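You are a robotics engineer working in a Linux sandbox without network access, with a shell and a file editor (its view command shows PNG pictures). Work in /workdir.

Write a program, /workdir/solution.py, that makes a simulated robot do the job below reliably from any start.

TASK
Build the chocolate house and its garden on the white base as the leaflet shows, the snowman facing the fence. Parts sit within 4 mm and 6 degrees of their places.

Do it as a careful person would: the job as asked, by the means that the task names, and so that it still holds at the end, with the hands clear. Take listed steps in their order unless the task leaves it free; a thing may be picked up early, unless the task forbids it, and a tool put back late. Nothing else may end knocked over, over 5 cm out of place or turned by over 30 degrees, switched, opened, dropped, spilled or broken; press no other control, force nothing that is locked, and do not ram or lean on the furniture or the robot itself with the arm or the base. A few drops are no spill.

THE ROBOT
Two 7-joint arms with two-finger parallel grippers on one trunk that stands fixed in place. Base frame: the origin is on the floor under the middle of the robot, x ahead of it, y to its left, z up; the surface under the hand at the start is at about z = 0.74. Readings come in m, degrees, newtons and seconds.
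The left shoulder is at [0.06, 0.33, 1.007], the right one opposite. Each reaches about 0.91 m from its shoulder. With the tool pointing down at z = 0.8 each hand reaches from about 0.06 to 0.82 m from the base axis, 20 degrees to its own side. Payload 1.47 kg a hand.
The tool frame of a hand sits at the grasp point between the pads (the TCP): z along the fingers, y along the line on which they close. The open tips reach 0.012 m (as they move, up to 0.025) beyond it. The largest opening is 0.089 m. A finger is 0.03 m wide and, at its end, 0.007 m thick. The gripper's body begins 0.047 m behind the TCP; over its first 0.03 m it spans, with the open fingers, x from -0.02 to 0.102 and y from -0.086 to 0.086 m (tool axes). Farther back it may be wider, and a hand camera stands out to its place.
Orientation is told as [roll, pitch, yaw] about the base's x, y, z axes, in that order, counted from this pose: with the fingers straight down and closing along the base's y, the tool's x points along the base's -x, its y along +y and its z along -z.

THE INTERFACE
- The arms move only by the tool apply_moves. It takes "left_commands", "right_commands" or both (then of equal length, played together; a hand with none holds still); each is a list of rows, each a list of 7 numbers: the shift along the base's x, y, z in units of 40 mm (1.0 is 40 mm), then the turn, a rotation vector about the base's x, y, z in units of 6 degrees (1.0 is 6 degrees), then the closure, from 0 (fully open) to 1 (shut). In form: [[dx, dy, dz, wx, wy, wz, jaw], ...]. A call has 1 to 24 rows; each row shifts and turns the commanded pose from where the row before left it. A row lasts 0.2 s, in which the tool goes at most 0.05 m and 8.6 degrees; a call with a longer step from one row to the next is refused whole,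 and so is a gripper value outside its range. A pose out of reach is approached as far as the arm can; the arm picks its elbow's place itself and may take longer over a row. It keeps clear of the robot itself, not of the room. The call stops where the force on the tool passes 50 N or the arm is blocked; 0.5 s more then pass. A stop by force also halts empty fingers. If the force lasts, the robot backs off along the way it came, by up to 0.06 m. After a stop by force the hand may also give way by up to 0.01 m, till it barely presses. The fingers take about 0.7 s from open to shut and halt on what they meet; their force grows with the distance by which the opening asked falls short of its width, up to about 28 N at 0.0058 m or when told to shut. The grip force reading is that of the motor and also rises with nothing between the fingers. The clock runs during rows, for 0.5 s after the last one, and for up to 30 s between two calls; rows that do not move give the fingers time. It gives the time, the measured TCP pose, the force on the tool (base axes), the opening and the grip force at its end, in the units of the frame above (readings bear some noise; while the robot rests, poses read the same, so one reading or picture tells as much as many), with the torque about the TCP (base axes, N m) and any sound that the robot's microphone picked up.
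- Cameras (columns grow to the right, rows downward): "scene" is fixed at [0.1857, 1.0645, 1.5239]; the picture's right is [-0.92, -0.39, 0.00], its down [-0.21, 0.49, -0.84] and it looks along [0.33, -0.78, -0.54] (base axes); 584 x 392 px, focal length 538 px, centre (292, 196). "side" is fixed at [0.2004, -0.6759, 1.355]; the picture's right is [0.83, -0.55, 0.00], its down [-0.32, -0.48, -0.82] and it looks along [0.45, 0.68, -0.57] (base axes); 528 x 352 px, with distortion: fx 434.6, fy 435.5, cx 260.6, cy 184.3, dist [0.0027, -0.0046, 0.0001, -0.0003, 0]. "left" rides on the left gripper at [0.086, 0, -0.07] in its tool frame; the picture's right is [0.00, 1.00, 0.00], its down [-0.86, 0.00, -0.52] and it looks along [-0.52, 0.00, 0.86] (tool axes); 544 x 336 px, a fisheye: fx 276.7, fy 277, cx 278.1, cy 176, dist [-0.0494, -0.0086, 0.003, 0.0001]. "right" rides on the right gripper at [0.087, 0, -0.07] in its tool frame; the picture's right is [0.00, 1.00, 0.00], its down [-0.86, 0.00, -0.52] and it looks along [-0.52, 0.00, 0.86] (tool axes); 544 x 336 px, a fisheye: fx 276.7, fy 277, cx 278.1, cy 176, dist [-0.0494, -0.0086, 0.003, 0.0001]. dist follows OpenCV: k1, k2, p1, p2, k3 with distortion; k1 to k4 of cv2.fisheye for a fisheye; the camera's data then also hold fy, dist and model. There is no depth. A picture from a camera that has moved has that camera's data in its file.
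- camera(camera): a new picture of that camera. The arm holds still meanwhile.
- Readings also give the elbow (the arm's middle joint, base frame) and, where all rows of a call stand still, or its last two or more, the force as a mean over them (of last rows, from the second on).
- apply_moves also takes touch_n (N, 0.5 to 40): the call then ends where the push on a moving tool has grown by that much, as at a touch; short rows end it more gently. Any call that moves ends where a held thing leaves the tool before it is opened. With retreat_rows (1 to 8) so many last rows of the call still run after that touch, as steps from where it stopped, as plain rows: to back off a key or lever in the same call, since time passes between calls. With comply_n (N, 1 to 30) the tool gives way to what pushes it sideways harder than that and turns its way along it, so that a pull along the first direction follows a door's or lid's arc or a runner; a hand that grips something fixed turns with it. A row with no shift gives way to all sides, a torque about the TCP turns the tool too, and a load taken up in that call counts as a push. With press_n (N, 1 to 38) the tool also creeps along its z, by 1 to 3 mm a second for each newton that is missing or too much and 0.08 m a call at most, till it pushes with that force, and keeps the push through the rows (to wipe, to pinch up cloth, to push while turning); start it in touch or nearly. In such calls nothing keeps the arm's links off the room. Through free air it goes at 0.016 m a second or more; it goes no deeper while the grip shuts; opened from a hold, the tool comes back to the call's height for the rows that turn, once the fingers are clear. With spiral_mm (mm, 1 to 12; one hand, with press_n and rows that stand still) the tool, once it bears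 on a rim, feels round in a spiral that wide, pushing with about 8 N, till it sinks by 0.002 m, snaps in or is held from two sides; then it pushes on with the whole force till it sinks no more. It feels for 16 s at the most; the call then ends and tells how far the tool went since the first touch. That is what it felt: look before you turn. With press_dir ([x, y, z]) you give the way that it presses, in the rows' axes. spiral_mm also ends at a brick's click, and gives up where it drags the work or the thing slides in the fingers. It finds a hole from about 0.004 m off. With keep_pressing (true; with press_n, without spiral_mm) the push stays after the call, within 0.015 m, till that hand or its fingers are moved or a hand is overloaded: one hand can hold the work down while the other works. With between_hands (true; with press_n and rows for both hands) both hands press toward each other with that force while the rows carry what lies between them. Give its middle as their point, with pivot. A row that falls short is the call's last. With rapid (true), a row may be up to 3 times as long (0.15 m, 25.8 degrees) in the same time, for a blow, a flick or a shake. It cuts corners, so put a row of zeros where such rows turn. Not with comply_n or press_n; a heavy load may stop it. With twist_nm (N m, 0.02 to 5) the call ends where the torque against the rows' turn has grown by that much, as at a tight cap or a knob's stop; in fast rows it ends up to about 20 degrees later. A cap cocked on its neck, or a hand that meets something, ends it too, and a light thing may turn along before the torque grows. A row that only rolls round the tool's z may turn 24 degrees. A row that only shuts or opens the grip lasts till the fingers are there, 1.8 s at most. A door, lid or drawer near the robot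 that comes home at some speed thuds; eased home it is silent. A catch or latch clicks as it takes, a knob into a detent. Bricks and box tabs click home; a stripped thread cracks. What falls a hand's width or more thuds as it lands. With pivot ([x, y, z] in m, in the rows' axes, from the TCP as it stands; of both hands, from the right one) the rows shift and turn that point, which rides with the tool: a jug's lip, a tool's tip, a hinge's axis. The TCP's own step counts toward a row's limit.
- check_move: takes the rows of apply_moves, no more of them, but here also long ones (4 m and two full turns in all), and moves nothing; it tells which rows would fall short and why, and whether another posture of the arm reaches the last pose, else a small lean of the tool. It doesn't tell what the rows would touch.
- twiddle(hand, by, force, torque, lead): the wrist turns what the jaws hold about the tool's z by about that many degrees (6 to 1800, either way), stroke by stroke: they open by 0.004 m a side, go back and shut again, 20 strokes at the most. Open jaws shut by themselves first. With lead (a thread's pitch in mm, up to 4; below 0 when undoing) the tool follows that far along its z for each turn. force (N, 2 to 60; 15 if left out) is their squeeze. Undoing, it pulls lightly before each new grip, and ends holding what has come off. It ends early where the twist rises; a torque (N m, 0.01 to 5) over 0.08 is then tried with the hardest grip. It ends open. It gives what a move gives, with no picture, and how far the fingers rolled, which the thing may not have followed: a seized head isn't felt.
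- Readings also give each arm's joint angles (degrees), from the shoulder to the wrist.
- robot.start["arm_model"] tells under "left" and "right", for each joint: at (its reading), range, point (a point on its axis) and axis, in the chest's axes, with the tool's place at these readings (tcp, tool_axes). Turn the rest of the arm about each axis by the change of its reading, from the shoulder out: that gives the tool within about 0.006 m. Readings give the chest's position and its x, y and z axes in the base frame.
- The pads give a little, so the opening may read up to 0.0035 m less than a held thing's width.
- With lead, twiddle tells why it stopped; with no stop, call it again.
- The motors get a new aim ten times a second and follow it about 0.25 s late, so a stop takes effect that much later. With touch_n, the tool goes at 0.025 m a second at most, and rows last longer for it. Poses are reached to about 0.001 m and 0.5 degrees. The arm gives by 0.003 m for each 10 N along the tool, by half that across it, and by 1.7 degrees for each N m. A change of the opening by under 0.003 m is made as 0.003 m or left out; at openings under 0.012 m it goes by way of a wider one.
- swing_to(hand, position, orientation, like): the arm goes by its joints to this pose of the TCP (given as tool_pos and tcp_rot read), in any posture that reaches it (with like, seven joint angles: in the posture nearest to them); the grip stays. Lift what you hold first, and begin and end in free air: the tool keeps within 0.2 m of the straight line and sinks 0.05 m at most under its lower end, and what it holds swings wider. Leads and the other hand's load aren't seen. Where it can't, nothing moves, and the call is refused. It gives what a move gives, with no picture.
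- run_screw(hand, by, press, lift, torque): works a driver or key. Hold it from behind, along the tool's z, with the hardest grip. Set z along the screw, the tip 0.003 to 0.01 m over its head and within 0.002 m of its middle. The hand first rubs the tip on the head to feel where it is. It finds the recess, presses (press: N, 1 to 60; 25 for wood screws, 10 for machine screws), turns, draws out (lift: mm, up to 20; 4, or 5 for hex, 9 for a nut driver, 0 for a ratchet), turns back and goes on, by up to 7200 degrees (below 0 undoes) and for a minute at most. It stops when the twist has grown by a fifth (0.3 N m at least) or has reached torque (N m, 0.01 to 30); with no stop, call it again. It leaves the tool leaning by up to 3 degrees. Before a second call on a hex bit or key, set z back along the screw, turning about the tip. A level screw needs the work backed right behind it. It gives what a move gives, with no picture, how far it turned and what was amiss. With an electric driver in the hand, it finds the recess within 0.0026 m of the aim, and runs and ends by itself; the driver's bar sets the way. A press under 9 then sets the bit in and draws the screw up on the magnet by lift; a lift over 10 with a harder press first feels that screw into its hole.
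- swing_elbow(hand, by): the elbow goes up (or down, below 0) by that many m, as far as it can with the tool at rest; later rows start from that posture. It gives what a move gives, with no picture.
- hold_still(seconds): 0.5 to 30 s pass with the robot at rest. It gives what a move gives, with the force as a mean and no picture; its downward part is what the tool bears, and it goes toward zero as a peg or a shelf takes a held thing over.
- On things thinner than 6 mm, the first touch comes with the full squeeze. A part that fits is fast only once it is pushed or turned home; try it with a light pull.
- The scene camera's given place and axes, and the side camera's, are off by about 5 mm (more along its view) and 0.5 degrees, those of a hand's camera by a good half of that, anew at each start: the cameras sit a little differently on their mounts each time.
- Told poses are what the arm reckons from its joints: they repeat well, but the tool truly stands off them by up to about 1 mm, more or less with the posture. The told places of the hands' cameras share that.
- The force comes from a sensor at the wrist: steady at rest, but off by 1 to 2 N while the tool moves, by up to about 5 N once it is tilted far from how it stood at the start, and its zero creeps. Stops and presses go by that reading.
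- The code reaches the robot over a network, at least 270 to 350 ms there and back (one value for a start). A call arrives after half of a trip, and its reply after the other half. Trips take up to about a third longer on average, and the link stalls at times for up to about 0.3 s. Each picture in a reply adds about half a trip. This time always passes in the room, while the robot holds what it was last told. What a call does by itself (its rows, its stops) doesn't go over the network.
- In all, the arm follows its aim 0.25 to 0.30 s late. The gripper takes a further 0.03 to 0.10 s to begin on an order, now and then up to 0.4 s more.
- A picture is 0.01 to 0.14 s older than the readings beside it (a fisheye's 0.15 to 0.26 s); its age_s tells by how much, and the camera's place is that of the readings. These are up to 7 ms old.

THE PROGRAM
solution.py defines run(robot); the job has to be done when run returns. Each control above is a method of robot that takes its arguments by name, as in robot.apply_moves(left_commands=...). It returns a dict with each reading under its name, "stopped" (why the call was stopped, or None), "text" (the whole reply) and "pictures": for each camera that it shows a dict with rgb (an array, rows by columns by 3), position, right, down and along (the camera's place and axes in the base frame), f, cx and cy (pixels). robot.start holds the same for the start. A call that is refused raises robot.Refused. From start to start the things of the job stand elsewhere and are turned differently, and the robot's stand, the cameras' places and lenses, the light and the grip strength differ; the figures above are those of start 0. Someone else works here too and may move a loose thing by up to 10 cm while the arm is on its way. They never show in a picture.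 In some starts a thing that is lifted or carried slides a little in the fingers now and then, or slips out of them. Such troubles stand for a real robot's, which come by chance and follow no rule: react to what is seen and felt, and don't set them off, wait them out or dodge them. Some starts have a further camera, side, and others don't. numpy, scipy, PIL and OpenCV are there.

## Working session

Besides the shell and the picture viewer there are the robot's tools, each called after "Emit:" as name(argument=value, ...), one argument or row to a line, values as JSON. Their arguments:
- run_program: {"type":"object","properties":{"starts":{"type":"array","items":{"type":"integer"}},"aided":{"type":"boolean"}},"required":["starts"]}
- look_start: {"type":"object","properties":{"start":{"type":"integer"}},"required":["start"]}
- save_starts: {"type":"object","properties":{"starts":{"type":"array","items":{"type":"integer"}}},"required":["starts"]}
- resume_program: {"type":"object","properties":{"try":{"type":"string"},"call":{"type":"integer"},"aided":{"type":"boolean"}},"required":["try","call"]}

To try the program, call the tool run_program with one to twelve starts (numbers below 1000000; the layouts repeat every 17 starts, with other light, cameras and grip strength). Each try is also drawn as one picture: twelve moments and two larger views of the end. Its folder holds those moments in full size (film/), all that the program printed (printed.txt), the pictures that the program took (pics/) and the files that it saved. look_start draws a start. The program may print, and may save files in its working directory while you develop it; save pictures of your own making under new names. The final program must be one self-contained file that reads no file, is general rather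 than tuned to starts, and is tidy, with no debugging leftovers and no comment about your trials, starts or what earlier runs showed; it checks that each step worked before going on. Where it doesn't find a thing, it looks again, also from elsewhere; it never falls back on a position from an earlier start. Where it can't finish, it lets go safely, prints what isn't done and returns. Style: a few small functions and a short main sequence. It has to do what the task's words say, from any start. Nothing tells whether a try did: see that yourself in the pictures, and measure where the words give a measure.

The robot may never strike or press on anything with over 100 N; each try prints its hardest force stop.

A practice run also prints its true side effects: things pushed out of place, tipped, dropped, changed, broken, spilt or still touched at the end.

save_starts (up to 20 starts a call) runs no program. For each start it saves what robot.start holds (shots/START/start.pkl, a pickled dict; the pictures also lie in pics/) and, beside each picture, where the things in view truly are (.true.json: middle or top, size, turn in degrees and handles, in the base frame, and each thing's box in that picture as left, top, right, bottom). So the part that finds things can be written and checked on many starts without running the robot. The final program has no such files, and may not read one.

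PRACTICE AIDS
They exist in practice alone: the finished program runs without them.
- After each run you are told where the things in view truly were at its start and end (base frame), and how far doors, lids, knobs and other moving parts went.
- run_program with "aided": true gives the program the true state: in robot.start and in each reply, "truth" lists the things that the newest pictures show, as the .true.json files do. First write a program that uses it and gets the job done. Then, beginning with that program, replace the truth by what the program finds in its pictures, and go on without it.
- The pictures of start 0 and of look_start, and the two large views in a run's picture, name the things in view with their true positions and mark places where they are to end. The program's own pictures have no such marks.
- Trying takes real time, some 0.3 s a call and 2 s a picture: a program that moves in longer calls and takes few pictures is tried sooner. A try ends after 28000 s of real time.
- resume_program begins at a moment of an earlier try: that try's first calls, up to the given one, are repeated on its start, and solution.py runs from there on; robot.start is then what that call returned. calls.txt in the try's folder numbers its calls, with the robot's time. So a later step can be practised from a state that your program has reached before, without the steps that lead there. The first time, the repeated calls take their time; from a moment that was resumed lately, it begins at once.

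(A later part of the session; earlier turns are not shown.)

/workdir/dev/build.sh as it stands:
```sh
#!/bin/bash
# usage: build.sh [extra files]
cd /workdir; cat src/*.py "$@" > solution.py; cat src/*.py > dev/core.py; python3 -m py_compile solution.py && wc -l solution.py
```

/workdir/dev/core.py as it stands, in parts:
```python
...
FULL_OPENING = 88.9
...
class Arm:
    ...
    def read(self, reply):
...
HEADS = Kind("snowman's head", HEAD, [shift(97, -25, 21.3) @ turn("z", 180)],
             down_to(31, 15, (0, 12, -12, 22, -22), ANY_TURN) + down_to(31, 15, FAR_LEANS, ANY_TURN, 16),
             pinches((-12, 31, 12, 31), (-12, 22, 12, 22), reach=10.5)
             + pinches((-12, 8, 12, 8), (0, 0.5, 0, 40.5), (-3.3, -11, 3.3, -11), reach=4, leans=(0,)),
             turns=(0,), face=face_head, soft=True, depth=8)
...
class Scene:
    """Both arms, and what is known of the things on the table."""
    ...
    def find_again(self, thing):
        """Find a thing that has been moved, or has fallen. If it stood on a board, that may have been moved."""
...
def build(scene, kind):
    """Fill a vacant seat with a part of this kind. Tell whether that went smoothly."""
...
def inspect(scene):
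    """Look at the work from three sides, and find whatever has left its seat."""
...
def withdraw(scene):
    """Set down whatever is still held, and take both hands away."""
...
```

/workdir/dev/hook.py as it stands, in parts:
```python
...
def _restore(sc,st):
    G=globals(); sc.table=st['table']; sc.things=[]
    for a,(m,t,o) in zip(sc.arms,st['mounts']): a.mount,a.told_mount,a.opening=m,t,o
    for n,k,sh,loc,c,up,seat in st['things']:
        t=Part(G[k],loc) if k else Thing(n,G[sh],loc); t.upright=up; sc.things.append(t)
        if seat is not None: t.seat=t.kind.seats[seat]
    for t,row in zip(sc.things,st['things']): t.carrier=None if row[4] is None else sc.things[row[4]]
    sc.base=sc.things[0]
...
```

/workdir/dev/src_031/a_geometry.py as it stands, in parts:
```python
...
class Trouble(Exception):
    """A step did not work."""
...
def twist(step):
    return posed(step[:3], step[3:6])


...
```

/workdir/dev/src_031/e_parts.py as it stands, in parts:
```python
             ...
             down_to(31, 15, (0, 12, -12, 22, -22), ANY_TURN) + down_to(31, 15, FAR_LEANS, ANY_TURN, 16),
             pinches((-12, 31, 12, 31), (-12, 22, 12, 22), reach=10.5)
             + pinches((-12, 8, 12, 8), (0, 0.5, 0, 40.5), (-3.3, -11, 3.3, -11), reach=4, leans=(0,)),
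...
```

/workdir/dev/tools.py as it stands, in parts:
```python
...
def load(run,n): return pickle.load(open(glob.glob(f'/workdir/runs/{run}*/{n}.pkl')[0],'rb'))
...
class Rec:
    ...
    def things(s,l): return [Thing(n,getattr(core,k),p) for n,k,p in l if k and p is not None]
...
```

```bash
cd /workdir; grep -v "fit#" runs/032_start19/log.txt | sed -n '20,200p' | cut -c1-220; cat src/b_kit.py
```

```text
159 BUILD snowman's body after call 80
159 plan snowman's body right cost 0.31 hold 0 final  0.6s
208 approach True truth None
215   grips True 33.6 mm 1.4 N
219   truth-held None w 33.6 sq 1.7
219 plan snowman's body right cost 0.25 hold 0 final held 0.6s
229   truth-held None w 33.6 sq 1.9
235   truth-held None w 33.6 sq 1.8
237 aimed [-0.24  0.39 32.32  0.28 -0.21  0.32]
244   truth-held None w 33.6 sq 1.7
244 lowered True [-0.13  0.32  0.27  0.31 -0.09  0.34] [0.5 0.  0.6]
244 set [-0.13  0.32  0.27  0.31 -0.09  0.34]
248 placed [-0.21  0.14 -0.    0.    0.    0.  ] truth None
248 DONE snowman's body
248 BUILD snowman's head after call 109
248 plan snowman's head right cost 0.02 hold 55 final  0.2s
270 TROUBLE in approach the snowman's head is not where it was
270 look round [417.65  10.05 760.36]
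304 find snowman's head views [32, 33, 34]
304 look round [527.76  22.4  796.21]
441 look round [ 546.18 -538.01  752.38]
478 look round [ 452.08 -543.83  752.38]
635 look round [306.17  33.55 752.38]
677 found snowman's head [326.83  29.1  752.38  62.81 -78.51 -78.51] FALLEN 97.5s truth None
677 plan snowman's head right cost 12.77 hold 209 rest lying  8.0s
726 approach True truth None
733   grips True 7.1 mm 19.6 N
737   truth-held None w 7.1 sq 19.7
737 plan snowman's head right cost 11.88 hold 209 rest lying held 9.3s
758   truth-held None w 7.1 sq 19.5
764   truth-held None w 7.1 sq 19.3
766 aimed [ 0.18  0.   32.11 -0.09  0.02 -0.05]
773   truth-held None w 7.1 sq 19.6
773 lowered True [-0.38  0.31 -0.28 -0.09  0.05 -0.03] [ 0.1 -0.1 -0.5]
773 set [-0.38  0.31 -0.28 -0.09  0.05 -0.03]
777 placed [-1.52 -0.57  0.    0.   -0.   -0.68] truth None
777 plan snowman's head right cost 5.34 hold 180 rest table  5.3s
805 approach True truth None
812   grips True 24.4 mm 0.1 N
820 TROUBLE in check_hold the snowman's head is not where it was
820 look round [ 659.03 -139.17  866.36]
841 find snowman's head views [99, 100, 101]
841 found snowman's head [ 657.84 -119.51  752.38   90.     -0.06   -0.06] FALLEN 3.5s truth None
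841 plan snowman's head right cost 5.36 hold 174 rest table  4.8s
869 approach True truth None
875   grips True 24.4 mm 0.0 N
883 TROUBLE in check_hold the snowman's head is not where it was
883 look round [ 658.39 -140.16  866.68]
906 find snowman's head views [106, 107, 108]
906 found snowman's head [ 657.86 -119.55  752.38   90.      0.31    0.31] FALLEN 4.3s truth None
906 TROUBLE in build out of time


# ---------------------------------------------------------------- the kit
# A part's origin is the middle of its foot. The base's origin is the middle of its top, with the fence toward -y.

BOARD, SOCKET = 16.0, 10.0
SLOPE = np.degrees(np.arctan(0.75))


def openings(slots, holes=()):
    """Marks round the slots (middle and half sizes) and the holes (middle and radius) of a board."""
    return np.concatenate([rim(oblong(*slot), 0) for slot in slots] + [rim(circle(*hole), 0) for hole in holes])


def scallop(x, y):
    """Marks along both sides of an arc of icing on a roof."""
    return np.concatenate([rim([(x + (6.7 + side) * sine(90 + angle), y - np.sign(side) * (9.7 + side) * sine(angle))
                                for angle in range(-60, 61, 24)], 11, 5)[:5] for side in (1.2, -1.2)])


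SLAB = box((-130, 130), (-90, 90), (-BOARD, 0), "white", 5)
BASE = Shape([SLAB], np.r_[SLAB.edges[SLAB.edges[:, 0, 2] > -0.1], openings(
    [(0, -24.5, 50.35, 3.85), (0, 68.5, 50.35, 3.85), (-46.5, 22, 3.85, 40.85), (46.5, 22, 3.85, 40.85),
     (0, -34.5, 14.35, 3.85), (-101, 45, 9.35, 3.85), (101, 45, 9.35, 3.85), (-80, -74, 35.35, 3.85),
     (80, -74, 35.35, 3.85)], [(97, -25, 6.45), (-26, -74, 5.45), (26, -74, 5.45)])])
RACK = Shape([box((-68, 68), (-102, 102), (-BOARD, 0), spacing=8)], openings(
    [(0, 84, 50.35, 3.85), (0, 42, 50.35, 3.85), (0, 0, 40.85, 3.85), (0, -42, 40.85, 3.85), (0, -84, 14.35, 3.85)]))
TRAY = Shape([box((-95, 95), (-108, 96), (-BOARD, 0), spacing=8)], openings(
    [(-47, 77, 9.35, 3.85), (47, 77, 9.35, 3.85), (-47, 33, 35.35, 3.85), (47, 33, 35.35, 3.85)],
    [(-72, -19, 5.45), (-26, -19, 5.45), (22, -19, 6.45), (72, -19, 4.3)]))
GABLE = Shape([plate(mirrored([(50, 0), (50, 62.5), (0, 100)]), "brown")]
              + [plate([(side * u, v) for u, v in outline], "brown") for side in (-1, 1) for outline in
                 ([(50, 50), (58.5, 50), (57, 57.3), (50, 62.5)], [(58.5, 50), (65.4, 60), (61.2, 62.9), (57, 57.3)])])
WALL = Shape([plate(mirrored([(40.5, 0), (40.5, 61)]), "brown")])
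DOOR = Shape([plate(mirrored([(14, 0)] + circle(0, 42, 14)[:4] + [(0, 56)]), "red")])
ROOF = Shape([box((-34, 34), (-61, 61), (3.7, 10.7), "dark"), plate([(20, 10.7), (0, 31), (-20, 10.7)], "brown", 24)])
MID_SLAB = shift(0, 0, 7.2)
ICING = Shape(ROOF.solids, np.concatenate([scallop(x, side * y) for x in (-26.7, -8.6, 9.5, 25.6)
                                           for y in (29.4, 49.1) for side in (-1, 1)]))
WAFER = Shape([Solid([(x, y, z) for x in (-60, 60) for y, z in circle(0, 6.5, 6.5, 20)], "striped")], axis="x")
TREE = Shape([plate(mirrored(half), "green") for half in
              ([(9, 0), (9, 18)], [(25, 18), (12, 42)], [(19, 42), (8, 63)], [(13.5, 63), (0, 88)])])
BALL = np.array([0.0, 0.0, 23.0])
BODY = Shape([ball(17.7, BALL[2], "cream", 66), turned([(6, 0), (6, 7)], "cream")], axis="z")
HOLLOW = Shape([ball(17.7, 0, None, 66)], rim(circle(0, 0, 4.2), 15.0, 1.5))
HEAD = Shape([ball(12, 18.3, "hatted"), turned([(3.5, 0), (3.5, 8)], None), turned([(12.5, 28), (12.5, 30)], "dark"),
              turned([(8, 30), (8, 41)], "dark"),
              Solid([(x, 11, z) for x, z in circle(0, 18.3, 2, 8)] + [(0, 20, 18.3)], None, 1)], axis="z")
STICK = Shape([turned([(5, 0), (5, 60)], "candy")], axis="z")
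FENCE = Shape([plate(mirrored([(7, 0), (7, 33), (0, 40)]), "orange", x=x) for x in range(-28, 29, 14)])
TENT = Shape([Solid([(x, y, z) for x, z in ((0, 0), (158, 276), (190, 0)) for y in (-210, 210)], "printed", 8)])
TABLE = Shape([box((-2000, 2000), (-2000, 2000), (-1000, 0), spacing=4000)])
BOARDS = BASE, RACK, TRAY


@functools.lru_cache(None)
def hand_shape(opening):
    """The gripper with its camera and wrist, in the tool's frame."""
    half = opening / 2
    tip = fingertip(opening)
    finger = [(half, tip), (half + 7, tip), (half + 32, tip - 59), (half + 26, tip - 68), (half, tip - 45)]
    knuckle = [(half + 32, tip - 59), (60 + 0.31 * opening, -42 - 0.28 * opening), (62, -85), (20, -80)]
    solids = [Solid([(x, side * y, z) for x in (-width, width) for y, z in outline], spacing=4)
              for side in (-1, 1) for outline, width in ((finger, 15.5), (knuckle, 9))]
    body = [(x, y, z) for xs, half_y, z in (((-22, 30), 42, -47), ((-34, 38), 52, -62), ((-45, 45), 52, -270))
            for x in xs for y in (-half_y, half_y)]
    camera = [(x, y, z) for x, z in ((74, -78), (90, -58), (112, -80), (45, -140), (35, -125)) for y in (-15, 15)]
    return Shape(solids + [Solid(body, spacing=6), Solid(camera, spacing=5),
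                           box((-64, -34), (-20, 20), (-125, -78), spacing=5)])


def fingertip(opening):
    """How far the tips reach beyond the TCP; the fingers ride on a parallelogram."""
    return np.sqrt(55 ** 2 - (opening / 2 - 9) ** 2) - 29.9
```

```bash
cd /workdir; sed -i 's/pinches((-12, 31, 12, 31), (-12, 22, 12, 22), reach=10.5)/pinches((-11.7, 31, 11.7, 31), (-11.7, 22, 11.7, 22), reach=10.5)/' src/e_parts.py; grep -n "11.7" src/e_parts.py; sed -i 's/>900/>1600/' dev/x_head.py; dev/build.sh dev/hook.py dev/x_head.py; cat src/c_vision.py
```

```text
129:             pinches((-11.7, 31, 11.7, 31), (-11.7, 22, 11.7, 22), reach=10.5)
1958 solution.py


# ---------------------------------------------------------------- seeing

WORKSPACE = np.float32(np.moveaxis(np.mgrid[280:940:6, -560:561:6, 3:112:6], 0, -1))

# Brightness, redness and blueness on a log scale against the table's wood, with their spread.
TONES = {"wood": ((0, 0, 0), (0.35, 0.05, 0.06)), "board": ((-0.15, 0.1, -0.1), (0.35, 0.05, 0.06)),
         "white": ((0.5, -0.14, 0.2), (0.35, 0.04, 0.05)), "cream": ((0.3, -0.09, 0.08), (0.3, 0.035, 0.05)),
         "brown": ((-0.7, 0.25, -0.08), (0.3, 0.08, 0.09)), "dark": ((-1.1, 0.12, 0.1), (0.33, 0.09, 0.08)),
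         "red": ((-0.4, 0.65, 0.2), (0.4, 0.2, 0.12)), "green": ((-0.6, -0.5, -0.32), (0.4, 0.17, 0.14)),
         "orange": ((-0.35, 0.28, -0.42), (0.35, 0.12, 0.11)), "candy": ((0.05, 0.15, 0.2), (0.35, 0.14, 0.08)),
         "sheen": ((-0.45, 0, 0.17), (0.25, 0.035, 0.05))}
AKIN = {"brown": "dark", "dark": "brown", "candy": "red", "hatted": "dark"}


def sample(image, pixels):
    pixels = pixels.astype(np.float32)
    return cv2.remap(image, pixels[..., 0], pixels[..., 1], cv2.INTER_CUBIC, borderMode=cv2.BORDER_REPLICATE)


def halved(image):
    """Every other pixel of every other row, in one line."""
    return image[:-1:2, :-1:2].reshape(-1, *image.shape[2:])


def stripes(brightness, colour):
    """The bands of a picture along which dark spots of a colour take turns with light ones."""
    dark, light = ((3 * cv2.morphologyEx(brightness, peaks, np.ones((size, size))) - 0.4).clip(0, 1)
                   for peaks, size in ((cv2.MORPH_BLACKHAT, 7), (cv2.MORPH_TOPHAT, 13)))
    return np.minimum(*[4 * cv2.morphologyEx(cv2.GaussianBlur(spots, (0, 0), 1.2), cv2.MORPH_CLOSE, np.ones((11, 11)))
                        for spots in (dark * colour, light)]).clip(0, 1)


def pale_spots(tone):
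    """The spots of a picture that are less ruddy than all round them, as a cream ball is on wood."""
    paleness = cv2.GaussianBlur(np.float32(tone @ (-6, -100, -30)), (0, 0), 0.8)
    usual = cv2.medianBlur(np.uint8((10 * paleness + 128).clip(0, 255)), 41) / 10 - 12.8
    return np.float32((paleness - usual - 1.2) / 1.2).clip(0, 1)


def told_camera(picture):
    pose = shift(*1000 * np.array(picture["position"]))
    pose[:3, :3] = Rotation.from_matrix(np.array([picture[k] for k in ("right", "down", "along")]).T).as_matrix()
    return pose


class View:
    """A picture from a hand's fisheye camera, with that hand in the way."""

    def __init__(self, picture, camera, hand):
        self.rgb = np.asarray(picture["rgb"], np.float32)
        self.focal = np.array([picture["f"], picture.get("fy", picture["f"])])
        self.centre = np.array([picture["cx"], picture["cy"]])
        self.lens = np.r_[np.array(picture["dist"])[3::-1], 1.0]
        self.camera, self.hand = camera, hand
        lit = (cv2.blur(self.rgb.max(2), (3, 3)) > 9).astype(np.uint8)
        self.field = cv2.erode(cv2.fillConvexPoly(0 * lit, cv2.convexHull(cv2.findNonZero(lit)), 1),
                               np.ones((9, 9), np.uint8), borderValue=0)
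        self.clear = self.without(self.field, [Thing("fingers", Shape(hand.shape.solids[:4]), hand.pose)])

    def pixels(self, points):
        local = (points - self.camera[:3, 3]) @ self.camera[:3, :3]
        angle = np.minimum(np.arctan2(norm(local[..., :2], axis=-1), local[..., 2]), 1.5)
        return unit(local[..., :2]) * (angle * np.polyval(self.lens, angle ** 2))[..., None] * self.focal + self.centre

    def rays(self):
        """The direction in which each pixel of the halved picture looks."""
        spread = (halved(np.indices(self.field.T.shape).T) - self.centre) / self.focal
        angles = np.linspace(0, 1.5, 200)
        angle = np.interp(norm(spread, axis=1), angles * np.polyval(self.lens, angles ** 2), angles)
        return np.c_[unit(spread) * np.sin(angle)[:, None], np.cos(angle)] @ self.camera[:3, :3].T

    def without(self, mask, things):
        """A mask of the picture with some things cut out."""
        mask = mask.copy()
        for thing in things:
            for solid in thing.shape.solids:
                cv2.fillConvexPoly(mask, cv2.convexHull(np.int32(self.pixels(carry(thing.pose, solid.edges[:, 0])))), 0)
        return mask

    @staticmethod
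    def shows(pixels, mask):
        column, row = np.clip(pixels.round().astype(int), 0, np.array(mask.shape[::-1]) - 1).T
        return mask[row, column].T > 0

    def colours(self, points, others):
        """The colour at each of an array of points; nan where the point is hidden."""
        pixels, sight = self.pixels(points.reshape(-1, 3)), points.reshape(-1, 3) - self.camera[:3, 3]
        seen, rays, far = self.shows(pixels, self.clear), unit(sight), norm(sight, axis=1)
        for other in others:
            seen &= other.entry(self.camera[:3, 3], rays) > far - 1
        colours = sample(self.rgb, pixels.reshape(len(points), -1, 2)).clip(0).reshape(-1, 3)
        return np.where(seen[:, None], colours, np.nan).reshape(points.shape)

    def tones(self, table):
        """How much each pixel of the halved picture looks like each colour, next to the table's wood."""
        level = np.log(cv2.GaussianBlur(self.rgb, (0, 0), 0.8) + 8)
        tone = np.dstack([level.mean(2), level[..., 0] - level[..., 1], level[..., 2] - level[..., 1]])
        wood = self.pixels(WORKSPACE[:, :, 0] + (0, 0, table))
        tone = (tone - np.median(sample(tone, wood)[self.shows(wood, self.clear)], axis=0))[:-1:2, :-1:2]
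        near = {name: np.exp(-0.5 * (((tone - mean) / spread) ** 2).sum(2)) for name, (mean, spread) in TONES.items()}
        total = sum(near.values()) + 0.003
        like = {name: np.float32(value / total) for name, value in near.items()}
        striped = stripes(np.float32(tone[..., 0]), like["brown"]) * (like["board"] + like["brown"] + like["orange"])
        cream = like["cream"] + like["wood"] * pale_spots(tone)
        return {**like, "dark": like["dark"] + like["sheen"], "cream": cream, "hatted": cream, "striped": striped,
                "printed": 1 - like["wood"] - like["board"]}

    def outline(self, thing, others):
        """The points of a thing's outline that the picture should show, with the direction out of the thing."""
        eye = self.camera[:3, 3]
        edges = thing.shape.edges if thing.shape.marks is None else thing.shape.marks
        points = carry(thing.pose, edges[:, 0])
        tangent, first, second, outward = np.moveaxis(edges[:, 1:] @ thing.pose[:3, :3].T, 1, 0)
        sight = points - eye
        normal = unit(np.cross(tangent, sight))
        normal *= np.sign((normal * outward).sum(1))[:, None]
        keep = ((first * sight).sum(1) * (second * sight).sum(1) < 0) & self.shows(self.pixels(points), self.field)
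        keep &= norm(np.cross(tangent, unit(sight)), axis=1) > 0.25
        points, normal, sight = points[keep], normal[keep], sight[keep]
        depth = norm(sight, axis=1)
        inner, outer = (unit(unit(sight) + side * 1.5 / self.focal[0] * normal) for side in (-1, 1))
        seen = np.ones(len(points), bool)
        if thing.shape.marks is None:
            seen = np.isinf(thing.entry(eye, outer))
        for other in [self.hand] + others:
            if other is not thing:
                seen &= (other.entry(eye, inner) > depth - 1) & (other.entry(eye, outer) > depth - 1)
        return points[seen], normal[seen]


class Trace:
    """The strength of edges found across the outline of a thing in one view."""
    STEP = 0.25

    def __init__(self, view, thing, others, reach):
        self.view = view
        self.points, normal = view.outline(thing, others)
        self.start = view.pixels(self.points)
        along = unit(view.pixels(self.points + 0.1 * unit(np.cross(normal, self.points - view.camera[:3, 3])))
                     - self.start)
        self.across = along[:, ::-1] * (1, -1)
        self.across *= np.sign(((view.pixels(self.points + 0.1 * normal) - self.start) * self.across).sum(1))[:, None]
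        self.offsets = np.arange(-reach - 2, reach + 2.01, self.STEP)
        self.strength = np.zeros((len(self.points), len(self.offsets)))
        if len(self.points):
            line = self.start[:, None] + self.offsets[:, None] * self.across[:, None]
            profile = sum(sample(view.rgb, line + k * along[:, None]) for k in (-1, 0, 1)) / 3
            slope = ndimage.gaussian_filter1d(profile, 2.5, axis=1, order=1) / self.STEP
            strength = norm(slope, axis=2) if thing.shape.marks is None else np.maximum(-slope.sum(2) / 1.73, 0)
            self.strength = strength / (norm(profile, axis=2).mean(1, keepdims=True) + 60)

    def moved(self, change):
        """How many pixels each point goes across its edge when the things are moved."""
        return ((self.view.pixels(carry(change, self.points)) - self.start) * self.across).sum(1)

    def nearest(self, expected):
        """The offset of the clear edge closest to the expected one; nan where there is none."""
        before, here, after = self.strength[:, :-2], self.strength[:, 1:-1], self.strength[:, 2:]
        peak = (here > before) & (here >= after) & (here > 0.018)
        peak &= here > 0.45 * ndimage.maximum_filter1d(here, 13, axis=1)
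        place = self.offsets[1:-1] + self.STEP * 0.5 * (before - after) / np.minimum(before - 2 * here + after, -1e-9)
        miss = np.where(peak, abs(place - expected[:, None]), np.inf)
        return np.where(peak.any(1), place[np.arange(len(place)), miss.argmin(1)], np.nan)


def best_trial(traces, slopes, spans):
    """The step that lays the outline on the most edges, sought on ever finer grids."""
    count = int(min(15, 7000 ** (1 / len(spans)))) | 1
    grid = np.array(list(itertools.product(np.linspace(-1, 1, count), repeat=len(spans))))
    rows = np.arange(0, len(slopes), 1 + len(slopes) // 400)
    strength, slopes = np.concatenate([trace.strength for trace in traces])[rows], slopes[rows]
    best = np.zeros(len(spans))
    for zoom in (1.0, 0.3):
        blur = max(1.0, zoom * np.median(norm(slopes * spans, axis=1)) / count / Trace.STEP)
        score = ndimage.gaussian_filter1d(strength / (strength + 0.04), blur, axis=1)
        score -= score.mean(1, keepdims=True)
        trials = best + zoom * spans * grid
        met = sum(np.interp(trials @ slope, traces[0].offsets, row, 0, 0) for slope, row in zip(slopes, score))
        best = trials[met.argmax()]
    return best


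def fit(thing, views, others, spans, traced=None):
    """Move a thing so that its outline, or that of what it carries, lies on the pictures' edges.

    spans holds how far it may be off along and about its own axes. Returns the share of the outline that is met."""
    spans = np.array(spans, float)
    free = np.flatnonzero(spans)
    total, share = np.zeros(len(free)), 0.0

    def change(step):
        return thing.pose @ twist(step @ np.eye(6)[free]) @ inv(thing.pose)

    for stage in range(3):
        traces = [Trace(view, part, others, 3 if stage else 16) for view in views for part in traced or [thing]]
        slopes = np.array([np.concatenate([trace.moved(change(0.01 * axis)) for trace in traces]) / 0.01
                           for axis in np.eye(len(free))]).T
        if len(slopes) < 12:
            return 0.0
        step = np.r_[np.zeros(len(free)) if stage else best_trial(traces, slopes, spans[free]), 0.0]
        slopes = np.c_[slopes, np.ones(len(slopes))]
        ends = np.cumsum([len(trace.points) for trace in traces])[:-1]
        prior = np.diag(np.r_[1 / spans[free] ** 2, 10.0])
        for scale in (1.5, 1.0, 0.7, 0.5, 0.5):
            expected = slopes @ step
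            found = np.concatenate([t.nearest(e) for t, e in zip(traces, np.split(expected, ends))])
            miss = np.nan_to_num(found - expected, nan=99.0)
            weighted = slopes.T / (1 + (miss / scale) ** 2) ** 2
            step += np.linalg.solve(weighted @ slopes + prior, weighted @ miss - prior @ (step + np.r_[total, 0]))
        thing.pose, total, share = change(step[:-1]) @ thing.pose, total + step[:-1], np.mean(abs(miss) < 0.8)
    return share


class Evidence:
    """Where a view shows some colours, as far as the known things don't account for them."""

    def __init__(self, view, colours, known, table):
        self.view, self.rows, self.columns = view, *(side // 2 for side in view.field.shape)
        rays, tones, maps = view.rays(), view.tones(table), []
        depths = np.float32([thing.entry(view.camera[:3, 3], rays) for thing in known])
        self.depth, printed = depths.min(0) + 2, np.array([thing.shape is TENT for thing in known])[depths.argmin(0)]
        for colour in colours:
            akin = AKIN.get(colour, colour)
            alike = [Thing(thing.name, Shape([solid]), thing.pose) for thing in known for solid in thing.shape.solids
                     if solid.colour in (colour, akin)]
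            fresh = halved(cv2.erode(view.without(np.ones_like(view.clear), alike), np.ones((3, 3)))) * ~printed
            like = tones[colour] + 0.7 * tones[akin] * (akin != colour)
            like = cv2.morphologyEx(like, cv2.MORPH_CLOSE, np.ones((3, 3))).ravel()
            maps.append(np.float32([like * fresh, 1 - like * (1 - fresh)]) * halved(view.clear))
        self.maps, angles = np.concatenate(maps, axis=1), np.linspace(0.01, 1.2, 50)
        radii = angles * np.polyval(view.lens, angles ** 2)
        self.scale = np.float32(np.polyfit(np.cos(angles), radii / np.sin(angles), 3))

    def shown(self, points, colours, poses):
        """For points at each of a stack of poses: how much they show their colours, and how much they count."""
        local = np.float32(inv(self.view.camera) @ poses)[:, :3]
        x, y, z = np.moveaxis(local[..., :3] @ points.T + local[..., 3:], 1, 0)
        far = np.sqrt(x * x + y * y + z * z)
        scale = np.polyval(self.scale, (z / far).clip(0)) / far
        (fx, fy), (cx, cy) = np.float32([self.view.focal, self.view.centre + 1]) / 2
        pixel = (np.int32((y * scale * fy + cy).clip(0, self.rows - 1)) * self.columns
                 + np.int32((x * scale * fx + cx).clip(0, self.columns - 1)))
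        weight = (far < self.depth[pixel]) * (300 / far.clip(200)) ** 2
        return self.maps[:, pixel + len(self.depth) * colours] * weight


class Search:
    """A search for a thing, or for what it carries, by its colours. Each further attempt forgives more of them."""

    def __init__(self, thing, traced, views, known, table, attempt):
        self.shape, self.table, self.random = thing.shape, table, np.random.default_rng(attempt)
        self.strictness = 0.5 - 0.04 * attempt
        self.colours = sorted({solid.colour for part in traced for solid in part.shape.solids} - {None})
        self.evidence = [Evidence(view, self.colours, known, table) for view in views]
        skin, fringe = zip(*(self.probes(part, inv(thing.pose) @ part.pose, -np.inf if part is thing else SOCKET)
                             for part in traced))
        self.skin, self.fringe = self.evenly(sum(skin, []), 300), self.evenly(sum(fringe, []), 150)
        self.middle = self.skin[0].mean(0)
        self.floors = [other for other in known if other.shape in (*BOARDS, TABLE)]

    def probes(self, part, pose, lowest):
        """Points on a part's skin and just beyond its edges, each with two normals and the number of its colour."""
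        solids, skin, fringe = part.shape.solids, [], []
        cloud = self.random.uniform(part.shape.corners.min(0), part.shape.corners.max(0), (12000, 3))
        for solid in filter(lambda solid: solid.colour, solids):
            points = cloud[abs(solid.depths(cloud) + 1) < 0.7]
            normals = solid.planes[(points @ solid.planes[:, :3].T + solid.planes[:, 3]).argmax(1), :3]
            edge, _, *faces, outward = solid.edges.swapaxes(0, 1)
            beyond = edge + 5 * unit(outward)
            for group, at, first, second in ((skin, points, normals, normals), (fringe, beyond, *faces)):
                free = np.min([other.depths(at + first + second) for other in solids], axis=0) > 0
                rows = np.c_[carry(pose, at), first @ pose[:3, :3].T, second @ pose[:3, :3].T]
                group.extend((*row, self.colours.index(solid.colour)) for row in rows[free & (at[:, 2] > lowest)])
        return skin, fringe

    def evenly(self, probes, count):
        """Some of the probes, in such an order that the first few are evenly spread too."""
        probes = np.float32(self.random.permutation(probes)[:4000])
        marks, chosen, apart = probes[:, :3] + 3 * probes[:, 3:6], [0], np.inf
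        while len(chosen) < count:
            apart = np.minimum(apart, norm(marks - marks[chosen[-1]], axis=1))
            chosen.append(apart.argmax())
        return *np.split(probes[chosen, :9], 3, axis=1), np.int32(probes[chosen, 9])

    def scores(self, poses, thinning=1):
        """For a stack of poses, how well the thing's image covers the colours, and what share of it shows them."""
        (points, normals, _, colours), (beyond, first, second, tints) = (
            [column[:len(column) // thinning] for column in probes] for probes in (self.skin, self.fringe))
        total = hits = size = 0
        for evidence in self.evidence:
            toward = np.float32(unit((inv(poses) @ evidence.view.camera[:, 3])[:, :3] - self.middle))
            hit, count = (evidence.shown(points, colours, poses) * (4 * toward @ normals.T).clip(0)).mean(2)
            rim = (toward @ first.T) * (toward @ second.T) < 0.08
            spilt, seen = (evidence.shown(beyond, tints, poses) * rim).mean(2)
            total += hit - self.strictness * (count - hit) - 0.8 * count * spilt / (seen + 0.01)
            hits, size = hits + hit, size + count
        for floor in self.floors:
            local = np.float32(inv(floor.pose) @ poses)[:, :3]
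            low, high = np.float32([floor.shape.corners.min(0) + 1, floor.shape.corners.max(0) - 1])[..., None]
            places = local[..., :3] @ points[points[:, 2] > min(SOCKET, 0.6 * self.middle[2])][:40].T + local[..., 3:]
            total -= size * ((low < places) & (places < high)).all(1).mean(1)
        return total, hits / (size + 0.1)

    def seeds(self, tilts, levels, count):
        """Poses that have a point of the skin where its colour shows, each with one of these tilts and levels."""
        cells, random = WORKSPACE.reshape(-1, 3) + np.float32((0, 0, self.table)), self.random
        chosen = random.integers(len(self.skin[0]), size=count)
        points, colours, anchors = self.skin[0][chosen], self.skin[3][chosen], np.zeros((count, 3))
        for colour in set(colours):
            hit, weight = sum(evidence.shown(cells, colour, np.eye(4)[None])[:, 0] for evidence in self.evidence)
            chance = np.float64(hit / (weight + 0.5)) ** 4 + 1e-12
            anchors[colours == colour] = random.choice(cells, sum(colours == colour), p=chance / chance.sum())
        poses = posed(0, np.outer(random.uniform(0, 360, count), (0, 0, 1))) @ random.choice(tilts, count)
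        poses[:, :3, 3] = anchors - (poses[:, :3, :3] @ points[..., None])[..., 0]
        poses[:, 2, 3] = self.table + random.choice(levels, count) - (poses[:, 2, :3] @ self.shape.corners.T).min(1)
        return poses

    def middles(self, poses):
        return poses[..., :3, :] @ np.r_[self.middle, 1]

    def climb(self, poses, free):
        """Improve the best of some poses by ever finer trials, along and about the base's free axes."""
        def tried(steps, thinning):
            trials = posed(self.middles(poses)[:, None] + steps[..., :3], steps[..., 3:]) @ (
                posed(-self.middles(poses), 0 * steps[:, 0, 3:]) @ poses)[:, None]
            return trials, self.scores(trials.reshape(-1, 4, 4), thinning)[0].reshape(len(poses), -1)

        scores = np.concatenate([self.scores(some, 4)[0] for some in np.array_split(poses, len(poses) // 600 + 1)])
        reach = np.repeat((0.7, 90 / norm(self.skin[0] - self.middle, axis=1).max()), 3) * free
        for spread, count in zip((9, 7, 5, 4, 3, 2, 2, 1.2, 1), np.geomspace(len(poses) / 250, 6, 9).round()):
            poses, thinning = poses[spread_out(self.middles(poses), scores, count, count // 3)], 1 + (spread > 3)
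            steps = spread * reach * self.random.normal(size=(len(poses), 50, 6)) * (np.arange(50) > 0)[:, None]
            best = np.take_along_axis(steps, np.argsort(-tried(steps, thinning)[1])[:, :8, None], 1)
            trials, scores = tried(best.cumsum(1) / np.arange(1, 9)[:, None], thinning)
            poses, scores = trials[np.arange(len(poses)), scores.argmax(1)], scores.max(1)
        return poses[scores > 0.4 * scores.max()]


def spread_out(places, scores, count, crowd):
    """The numbers of the places that score best, with no more than a crowd of them close together."""
    chosen = []
    for index in np.argsort(-scores):
        if len(chosen) < count and (norm(places[chosen] - places[index], axis=1) < 30).sum() < crowd:
            chosen.append(index)
    return chosen


def find_leaflet(views, known, table):
    """The leaflet faces the robot, and covers an oblong in which no picture shows the table's wood."""
    cells = WORKSPACE[:, :, 0].reshape(-1, 3) + np.float32((0, 0, table))
    hit, weight = np.concatenate([Evidence(view, ["printed"], known, table).shown(cells, 0, np.eye(4)[None])
                                  for view in views], axis=1)
    covered = np.float32(((hit + 0.01) / (weight + 0.01)).min(0) * weight.any(0)).reshape(WORKSPACE.shape[:2])
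    foot = np.outer([-2] * 4 + [1] * 16, np.ones(70))
    match = cv2.filter2D(covered, -1, foot, anchor=(35, 4), borderType=cv2.BORDER_REPLICATE)
    leaflet = Thing("leaflet", TENT, shift(*cells[match.argmax(), :2] - 3, table))
    fit(leaflet, views, known, (8, 4, 0, 0, 0, 3))
    return leaflet


def face_icing(thing, views, others, icing, flips, slips):
    """Flip a model, or leave it, so that its icing lies on the white in the pictures, or else is out of sight."""
    poses = [thing.pose] + [thing.pose @ flip for flip in flips]
    points = np.array([[carry(pose @ slip, icing) for slip in slips] for pose in poses])
    score = np.zeros(points.shape[:2])
    score[0] = 0.02 * len(views)
    for view in views:
        level = np.log(view.colours(points, others).mean(3) + 8)
        if np.isfinite(level).any():
            score += np.nan_to_num(level - np.nanpercentile(level, 30) - 0.3).mean(2)
    thing.pose = poses[score.max(1).argmax()]
    return True


def face_roof(roof, views, others):
    """The scallops on a roof bulge toward its eave. A fallen roof may lie upside down."""
    scallops = ICING.marks[:, 0] - 1.2 * ICING.marks[:, 4]
    flips = [MID_SLAB @ turn(axis, 180) @ inv(MID_SLAB) for axis in ("z" if roof.upright else "zxy")]
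    return face_icing(roof, views, others, scallops, flips, [shift(x) for x in np.arange(-3, 3.1, 0.5)])


def face_wall(wall, views, others):
    """The windows of a side wall lie above its middle."""
    bars = np.array([(x, y, z) for x in np.r_[-27:-8, 9:28] for y in (-4, 4) for z in (22, 33, 44)])
    slips = [shift(0, 0, z) for z in (-0.7, 0, 0.7)]
    return wall.upright or face_icing(wall, views, others, bars, [WALL.spin(turn("y", 180))], slips)


def face_stick(stick, views, others):
    """Either end of a stick may be its foot."""
    if stick.pose[2, 2] < -0.3:
        stick.pose = stick.pose @ STICK.spin(turn("x", 180))
    return True


def face_body(body, views, others):
    """Roll a fallen body's model, so that its hole lies on the dark spot in the pictures, or else is out of sight."""
    if body.upright:
        return True
    centre = carry(body.pose, BALL)
    tilts = np.array([turn("x", tilt) for tilt in range(21, 181, 3)])
    turns = np.concatenate([turn("z", yaw) @ tilts for yaw in range(0, 360, 4)])
    rings = np.array([[(x, y, z) for x, y in circle(0, 0, radius, 8)] for radius, z in ((2, 15.2), (7, 15.6))])
    points = centre + np.einsum("nij,rpj->nrpi", turns[:, :3, :3], rings)
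    score = 0.02 * turns[:, :3, 2] @ body.pose[:3, 2]
    for view in views:
        level = np.log(view.colours(points, [other for other in others if other is not body]) + 8).mean(3)
        facing = turns[:, :3, 2] @ unit(view.camera[:3, 3] - centre)
        darkness = level[:, 1].min(1) - level[:, 0].mean(1)
        score += np.nan_to_num(darkness.clip(-0.05) - 0.05) * (3 * facing - 0.7).clip(0, 1)
    if turns[score.argmax(), :3, 2] @ body.pose[:3, 2] < sine(84):
        body.pose = shift(*centre) @ turns[score.argmax()] @ shift(*-BALL)
    return True


def face_wafer(wafer, views, others):
    """Slide a wafer's model along to where the first view shows its six stripes, and then to where its ends are."""
    along = np.arange(-180, 181)
    toward = unit((carry(inv(wafer.pose), views[0].camera[:3, 3]) - WAFER.middle) * (0, 1, 1))
    line = carry(wafer.pose, np.outer(along, (1, 0, 0)) + WAFER.middle + 6.5 * toward)
    level = np.log(views[0].colours(line, [])[:, 1] + 8)
    dark = np.nan_to_num(np.minimum(np.roll(level, 9), np.roll(level, -9)) - level).clip(0, 0.3) / 0.3
    striped = np.mean([np.roll(ndimage.gaussian_filter1d(dark, 2), x) for x in range(-49, 47, 19)], axis=0)
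    if striped.max() > max(0.5, striped[abs(along) < 12].max() + 0.08):
        wafer.pose = wafer.pose @ shift(along[striped.argmax()])
        fit(wafer, views, others, (8, 0, 0, 0, 0, 0))
    return striped.max() > 0.4


def face_head(head, views, others):
    """Turn the head's model so that its nose lies on the orange in the pictures, or else points away unseen."""
    if not head.upright:
        return False
    yaws = np.arange(360)
    strip = np.array([(x, y, 18.3) for x in (0, -4, 4) for y in np.arange(13, 16.6, 0.7)])
    points = np.array([carry(head.pose @ turn("z", yaw), strip) for yaw in yaws])
    hiding = [Thing("skull", Shape(HEAD.solids[:-1]), head.pose)] + [other for other in others if other is not head]
    score = 0.0
    for view in views:
        level = np.log(view.colours(points, hiding) + 8).reshape(len(yaws), 3, -1, 3)
        orange = level @ (1.5, -1, -0.5)
        score += np.nan_to_num(orange[:, 0] - np.fmax(orange[:, 1], orange[:, 2])).mean(1)
    score = ndimage.gaussian_filter1d(score, 2, mode="wrap")
    seen = score.max() > 0.15
    behind = bearing(carry(inv(head.pose), np.mean([view.camera[:3, 3] for view in views], axis=0))) + 110
    head.pose = head.pose @ turn("z", yaws[score.argmax()] if seen else behind)
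    return seen
```

Emit:
run_program(
  starts=[19,42],
)

```text
start 19: the program ran to its end; ended at 354 s after 157 calls; force stops 0; side effects: none; picture: runs/033_start19/film.png
truly, at the start (base frame, m): snow base middle [0.561, 0.105, 0.748], turned -90.0 degrees; gable wall middle [0.565, 0.372, 0.796], turned -100.0 degrees; gable wall middle [0.524, 0.379, 0.796], turned -100.0 degrees; side wall middle [0.483, 0.386, 0.776], turned -100.0 degrees; side wall middle [0.441, 0.394, 0.776], turned -100.0 degrees; door slab middle [0.4, 0.401, 0.774], turned -100.0 degrees; fir tree middle [0.567, -0.099, 0.79], turned -91.0 degrees; fir tree middle [0.564, -0.193, 0.79], turned -91.0 degrees; fence panel middle [0.523, -0.098, 0.766], turned -91.0 degrees; fence panel middle [0.52, -0.192, 0.766], turned -91.0 degrees; roof slab middle [0.716, 0.026, 0.755], turned 179.0 degrees; candy stick middle [0.471, -0.072, 0.776], turned -91.0 degrees; roof slab middle [0.361, 0.14, 0.755], turned -3.0 degrees; candy stick middle [0.47, -0.118, 0.776], turned -91.0 degrees; wafer roll middle [0.411, -0.142, 0.762], turned -1.0 degrees; snowman body middle [0.686, -0.138, 0.759], turned -59.0 degrees
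truly, at the end (base frame, m): snow base middle [0.561, 0.105, 0.748], turned -90.0 degrees; gable wall middle [0.565, 0.372, 0.796], turned -100.0 degrees; gable wall middle [0.524, 0.379, 0.796], turned -100.0 degrees; side wall middle [0.483, 0.386, 0.776], turned -100.0 degrees; side wall middle [0.441, 0.394, 0.776], turned -100.0 degrees; door slab middle [0.4, 0.401, 0.774], turned -100.0 degrees; fir tree middle [0.567, -0.099, 0.79], turned -91.0 degrees; fir tree middle [0.564, -0.193, 0.79], turned -91.0 degrees; fence panel middle [0.523, -0.098, 0.766], turned -91.0 degrees; fence panel middle [0.52, -0.192, 0.766], turned -91.0 degrees; roof slab middle [0.716, 0.026, 0.755], turned 179.0 degrees; candy stick middle [0.471, -0.072, 0.776], turned -91.0 degrees; roof slab middle [0.361, 0.14, 0.755], turned -3.0 degrees; candy stick middle [0.47, -0.118, 0.776], turned -91.0 degrees; wafer roll middle [0.411, -0.142, 0.762], turned -1.0 degrees; snowman body middle [0.536, 0.008, 0.766], turned 120.0 degrees
bodyR1 headR1 o
calls 157 pics 41 sim 354 real 534 cpu 65

start 42: the program ran to its end; ended at 420 s after 178 calls; force stops 0; side effects: none; picture: runs/033_start42/film.png
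truly, at the start (base frame, m): snow base middle [0.498, 0.077, 0.748], turned 6.0 degrees; gable wall middle [0.575, 0.283, 0.796], turned -100.0 degrees; gable wall middle [0.534, 0.29, 0.796], turned -100.0 degrees; side wall middle [0.492, 0.297, 0.776], turned -100.0 degrees; side wall middle [0.451, 0.304, 0.776], turned -100.0 degrees; door slab middle [0.41, 0.311, 0.774], turned -100.0 degrees; fir tree middle [0.705, -0.156, 0.79], turned -92.0 degrees; fir tree middle [0.703, -0.25, 0.79], turned -92.0 degrees; fence panel middle [0.661, -0.155, 0.766], turned -92.0 degrees; fence panel middle [0.659, -0.249, 0.766], turned -92.0 degrees; roof slab middle [0.717, -0.017, 0.755], turned -180.0 degrees; candy stick middle [0.61, -0.128, 0.776], turned -92.0 degrees; roof slab middle [0.717, 0.136, 0.755], turned 177.0 degrees; candy stick middle [0.609, -0.174, 0.776], turned -92.0 degrees; wafer roll middle [0.55, -0.199, 0.762], turned -2.0 degrees; snowman body middle [0.561, -0.353, 0.759], turned 1.0 degrees
truly, at the end (base frame, m): snow base middle [0.423, 0.02, 0.748], turned 6.0 degrees; gable wall middle [0.575, 0.283, 0.796], turned -100.0 degrees; gable wall middle [0.534, 0.29, 0.796], turned -100.0 degrees; side wall middle [0.492, 0.297, 0.776], turned -100.0 degrees; side wall middle [0.451, 0.304, 0.776], turned -100.0 degrees; door slab middle [0.41, 0.311, 0.774], turned -100.0 degrees; fir tree middle [0.705, -0.156, 0.79], turned -92.0 degrees; fir tree middle [0.703, -0.25, 0.79], turned -92.0 degrees; fence panel middle [0.661, -0.155, 0.766], turned -92.0 degrees; fence panel middle [0.659, -0.249, 0.766], turned -92.0 degrees; roof slab middle [0.717, -0.017, 0.755], turned -180.0 degrees; candy stick middle [0.61, -0.128,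 0.776], turned -92.0 degrees; roof slab middle [0.717, 0.136, 0.755], turned 177.0 degrees; candy stick middle [0.609, -0.174, 0.776], turned -92.0 degrees; wafer roll middle [0.55, -0.199, 0.762], turned -2.0 degrees; snowman body middle [0.523, 0.006, 0.766], turned 6.0 degrees
<36 calibrate: base lost> bodyR1 headR1 o
calls 178 pics 47 sim 420 real 585 cpu 59
```

```bash
cd /workdir; ls dev | head -80; cat dev/drop.py; cat dev/resume.py 2>/dev/null; tail -12 runs/032_start19/calls.txt | cut -c1-200
```

```text
ba.py
ba2.py
build.sh
cam.py
core.py
core_old.py
drop.py
e1.py
e2.py
e3.py
e4.py
e5.py
e6.py
e7.py
ed.py
hook.py
kin.py
lay.py
lg
lib0.py
limit.py
n_search.py
n_show.py
n_waf.py
py
seq.py
show.py
src_013
src_018
src_019
src_020
src_021
src_022
src_024
src_025
src_031
t_19.py
t_53.py
t_a.py
t_b.py
t_base.py
t_body.py
t_body2.py
t_c.py
t_col.py
t_cream.py
t_dims.py
t_end.py
t_end2.py
t_end3.py
t_end4.py
t_f0.py
t_face.py
t_fall.py
t_fall2.py
t_fall3.py
t_find.py
t_glare.py
t_glare2.py
t_h.py
t_hand.py
t_ice.py
t_ice2.py
t_ice3.py
t_init.py
t_l.py
t_l2.py
t_l3.py
t_l4.py
t_lie.py
t_lie2.py
t_m.py
t_marks.py
t_mem.py
t_nose.py
t_nose2.py
t_p3.py
t_pin.py
t_plan.py
t_r.py


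# ======== forced drops
_RNG=[None]; _PEND=[None]
_place0=place
def place(scene,move):
    if _PEND[0] is None: return _place0(scene,move)
    phase,_PEND[0]=_PEND[0],None; arm=move.arm; u=_RNG[0].uniform(); scene.use(arm)
    over=tool_for(move,(0,0,HOVER)); top=arm.aloft(over)
    if phase=='lift': arm.line(shift(0,0,u*100-40)@arm.pose)
    elif phase=='swing':
        way=arm.chain.forward(np.linspace(*arm.chain.solve([arm.aloft(arm.pose),top])[0],11))[0]; arm.travel(arm.aloft(way[int(u*10.99)]))
    else: arm.travel(shift(0,0,20+u*(top[2,3]-over[2,3]-20))@over)
    dbg('DROP',move.part.name,phase,move.part.middle); NOTES.append('\n  DROP-'+move.part.name[-4:]+'-'+phase)
    arm.grip(move.hold.opening); arm.robot.hold_still(seconds=1.0)
    raise Lost(arm.release())
def _seed(R): _RNG[0]=np.random.default_rng(int(abs(R.start['left_tool_pos'][0]*1e4+R.start['right_tool_pos'][1]*1e7))+SEED)
def _try(sc,kind,phase,budget=520):
    _PEND[0]=phase; _END[0]=_CLOCK[0]+budget
    try: build(sc,kind); NOTES.append('OK'); return True
    except Trouble as e:
        NOTES.append('FAIL'); dbg('FAIL',e); _END[0]=1e9; withdraw(sc); return False
_END=[1e9]; _plan0=plan
def plan(*a):
    if _CLOCK[0]>_END[0]: raise Trouble('    out of time')
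    return _plan0(*a)
368 891.5 s apply_moves
369 891.8 s camera
370 894.2 s apply_moves
371 897.6 s swing_to
372 899.2 s apply_moves
373 899.5 s camera
374 901.9 s apply_moves
375 904.7 s swing_to
376 906.3 s apply_moves
377 906.6 s camera
378 913.2 s apply_moves
379 916.5 s swing_to
```

```bash
cd /workdir; ls dev | tail -n +80; grep -l "_restore" dev/*.py; ls runs | head -100 | tr '\n' ' '
```

```text
t_r.py
t_rack.py
t_replay.py
t_roof.py
t_search.py
t_slide.py
t_syn.py
t_top.py
t_top2.py
t_tray.py
t_waf.py
t_z.py
tools.py
v1.py
v2.py
v3.py
v4.py
v5.py
x1.py
x2.py
x3.py
x4.py
x5.py
x6.py
x_garden.py
x_head.py
x_nose.py
x_quick.py
x_roof.py
dev/hook.py
002_start0 003_start0 004_start0 005_start0 006_start0 007_start0 008_start0 009_start0 010_start0 011_start0 012_start0 012_start1 012_start2 013_start0 013_start1 013_start13 013_start3 013_start4 013_start9 014_start3 014_start4 014_start9 015_start0 015_start3 015_start4 015_start9 016_start0 016_start2 016_start4 016_start6 017_start1 017_start10 017_start11 017_start12 017_start14 017_start15 017_start16 017_start2 017_start5 017_start6 017_start7 017_start8 018_start0 018_start1 018_start11 018_start2 018_start3 018_start4 018_start5 018_start7 018_start8 018_start9 019_start17 019_start18 019_start19 019_start20 019_start21 019_start22 019_start23 019_start24 020_start0 020_start1 020_start2 020_start3 020_start4 020_start5 020_start6 020_start7 020_start8 020_start9 021_start0 021_start1 021_start10 021_start11 021_start2 021_start3 021_start4 021_start5 021_start6 021_start7 021_start8 021_start9 022_start25 022_start26 022_start27 022_start28 022_start29 022_start30 022_start31 022_start32 022_start33 022_start34 022_start35 022_start36 023_start30 024_start13 024_start29 024_start30 025_start37 025_start38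 
```

```bash
cd /workdir; ls shots | tr '\n' ' '; cat > dev/mk_resume.py <<'E'
import pickle,base64,sys,zlib
import numpy as np
rec=pickle.load(open('/workdir/runs/032_start19/rec.pkl','rb'))
st=[f for f in rec['fits'] if 'find' in f][-1]
start=pickle.load(open('/workdir/shots/19/start.pkl','rb'))
start={k:v for k,v in start.items()}
start['pictures']={k:{a:b for a,b in p.items() if a!='rgb'} for k,p in start['pictures'].items()}
blob=base64.b64encode(zlib.compress(pickle.dumps((st['state'],st['find'],start)))).decode()
open('/workdir/dev/x_res.py','w').write('''

import base64 as _b, zlib as _z
def experiment(R):
    st,i,start=_pk.loads(_z.decompress(_b.b64decode(%r)))
    R.start=start; sc=Scene(R); _restore(sc,st)
    r=R.hold_still(seconds=0.5)
    for a in sc.arms: a.read(r); a.opening=min(a.width,FULL_OPENING)
    head=sc.things[i]; head.pose=twist(np.array([657.86,-119.55,752.38,90,0.31,0.31])); head.upright=False
    try:
        sc.find_again(head); build(sc,HEADS); inspect(sc)
    except Trouble as e: print('FAIL',e)
    withdraw(sc)
_p=plan
def plan(*a):
    if _CLOCK[0]>1500: raise Trouble('out of time')
    return _p(*a)
'''%blob)
E
sed -n 1,60p src/a_geometry.py
```

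```text
0 1 10 11 12 13 14 15 16 2 3 4 5 6 7 8 9 """Build the chocolate house and its garden, in the order of the leaflet.

Lengths are in mm, angles in degrees and poses are 4 x 4 matrices in the robot's base frame.
"""
import collections
import contextlib
import functools
import itertools

import cv2
import numpy as np
from numpy.linalg import inv, norm
from scipy import ndimage
from scipy.optimize import least_squares
from scipy.sparse.csgraph import dijkstra
from scipy.spatial import ConvexHull
from scipy.spatial.transform import Rotation


class Trouble(Exception):
    """A step did not work."""


class Lost(Trouble):
    """A thing is not where it was thought to be."""

    def __init__(self, thing):
        super().__init__(f"the {thing.name} is not where it was")
        self.thing = thing


# ---------------------------------------------------------------- poses

def shift(x=0.0, y=0.0, z=0.0):
    pose = np.eye(4)
    pose[:3, 3] = x, y, z
    return pose


def posed(shifts, turns):
    """The poses given by arrays of shifts and of rotation vectors."""
    poses = np.tile(np.eye(4), (*np.shape(turns)[:-1], 1, 1))
    poses[..., :3, 3] = shifts
    poses[..., :3, :3] = Rotation.from_rotvec(np.reshape(turns, (-1, 3)), True).as_matrix().reshape(*np.shape(turns), 3)
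    return poses


def twist(step):
    return posed(step[:3], step[3:6])


def untwist(pose):
    return np.r_[pose[:3, 3], Rotation.from_matrix(pose[:3, :3]).as_rotvec(degrees=True)]


def turn(axis, angle):
    return twist(angle * np.eye(6)[3 + "xyz".index(axis)])


def carry(pose, points):
```

Emit:
save_starts(
  starts=[19],
)

```text
shots/19: start.pkl, pics/000_scene.true.json, pics/000_right.true.json, pics/000_left.true.json, pics/000_side.true.json
```

```bash
cd /workdir; dev/py dev/mk_resume.py; dev/build.sh dev/hook.py dev/x_res.py; wc -c dev/x_res.py
```

```text
1962 solution.py
5476 dev/x_res.py
```

Emit:
resume_program(
  try="032_start19",
  call=377,
)

```text
start 19: the program ran to its end; ended at 1123 s after 92 calls; force stops 0; side effects: none; picture: runs/035_start19/film.png
truly, at the start (base frame, m): snow base middle [0.561, 0.105, 0.748], turned -90.0 degrees; gable wall middle [0.565, 0.372, 0.796], turned -100.0 degrees; gable wall middle [0.524, 0.379, 0.796], turned -100.0 degrees; side wall middle [0.483, 0.386, 0.776], turned -100.0 degrees; side wall middle [0.441, 0.394, 0.776], turned -100.0 degrees; door slab middle [0.4, 0.401, 0.774], turned -100.0 degrees; fir tree middle [0.567, -0.099, 0.79], turned -91.0 degrees; fir tree middle [0.564, -0.193, 0.79], turned -91.0 degrees; fence panel middle [0.523, -0.098, 0.766], turned -91.0 degrees; fence panel middle [0.52, -0.192, 0.766], turned -91.0 degrees; roof slab middle [0.716, 0.026, 0.755], turned 179.0 degrees; candy stick middle [0.471, -0.072, 0.776], turned -91.0 degrees; roof slab middle [0.361, 0.14, 0.755], turned -3.0 degrees; candy stick middle [0.47, -0.118, 0.776], turned -91.0 degrees; wafer roll middle [0.411, -0.142, 0.762], turned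 -1.0 degrees; snowman body middle [0.686, -0.138, 0.759], turned -59.0 degrees
truly, at the end (base frame, m): snow base middle [0.561, 0.105, 0.748], turned -90.0 degrees; gable wall middle [0.565, 0.372, 0.796], turned -100.0 degrees; gable wall middle [0.524, 0.379, 0.796], turned -100.0 degrees; side wall middle [0.483, 0.386, 0.776], turned -100.0 degrees; side wall middle [0.441, 0.394, 0.776], turned -100.0 degrees; door slab middle [0.4, 0.401, 0.774], turned -100.0 degrees; fir tree middle [0.567, -0.099, 0.79], turned -91.0 degrees; fir tree middle [0.564, -0.193, 0.79], turned -91.0 degrees; fence panel middle [0.523, -0.098, 0.766], turned -91.0 degrees; fence panel middle [0.52, -0.192, 0.766], turned -91.0 degrees; roof slab middle [0.716, 0.026, 0.755], turned 179.0 degrees; candy stick middle [0.471, -0.072, 0.776], turned -91.0 degrees; roof slab middle [0.361, 0.14, 0.755], turned -3.0 degrees; candy stick middle [0.47, -0.118, 0.776], turned -91.0 degrees; wafer roll middle [0.411, -0.142, 0.762], turned -1.0 degrees; snowman body middle [0.536, 0.009, 0.766], turned 125.0 degrees
o ^headR1 headR1 o
calls 92 pics 22 sim 1123 real 1312 cpu 31
```

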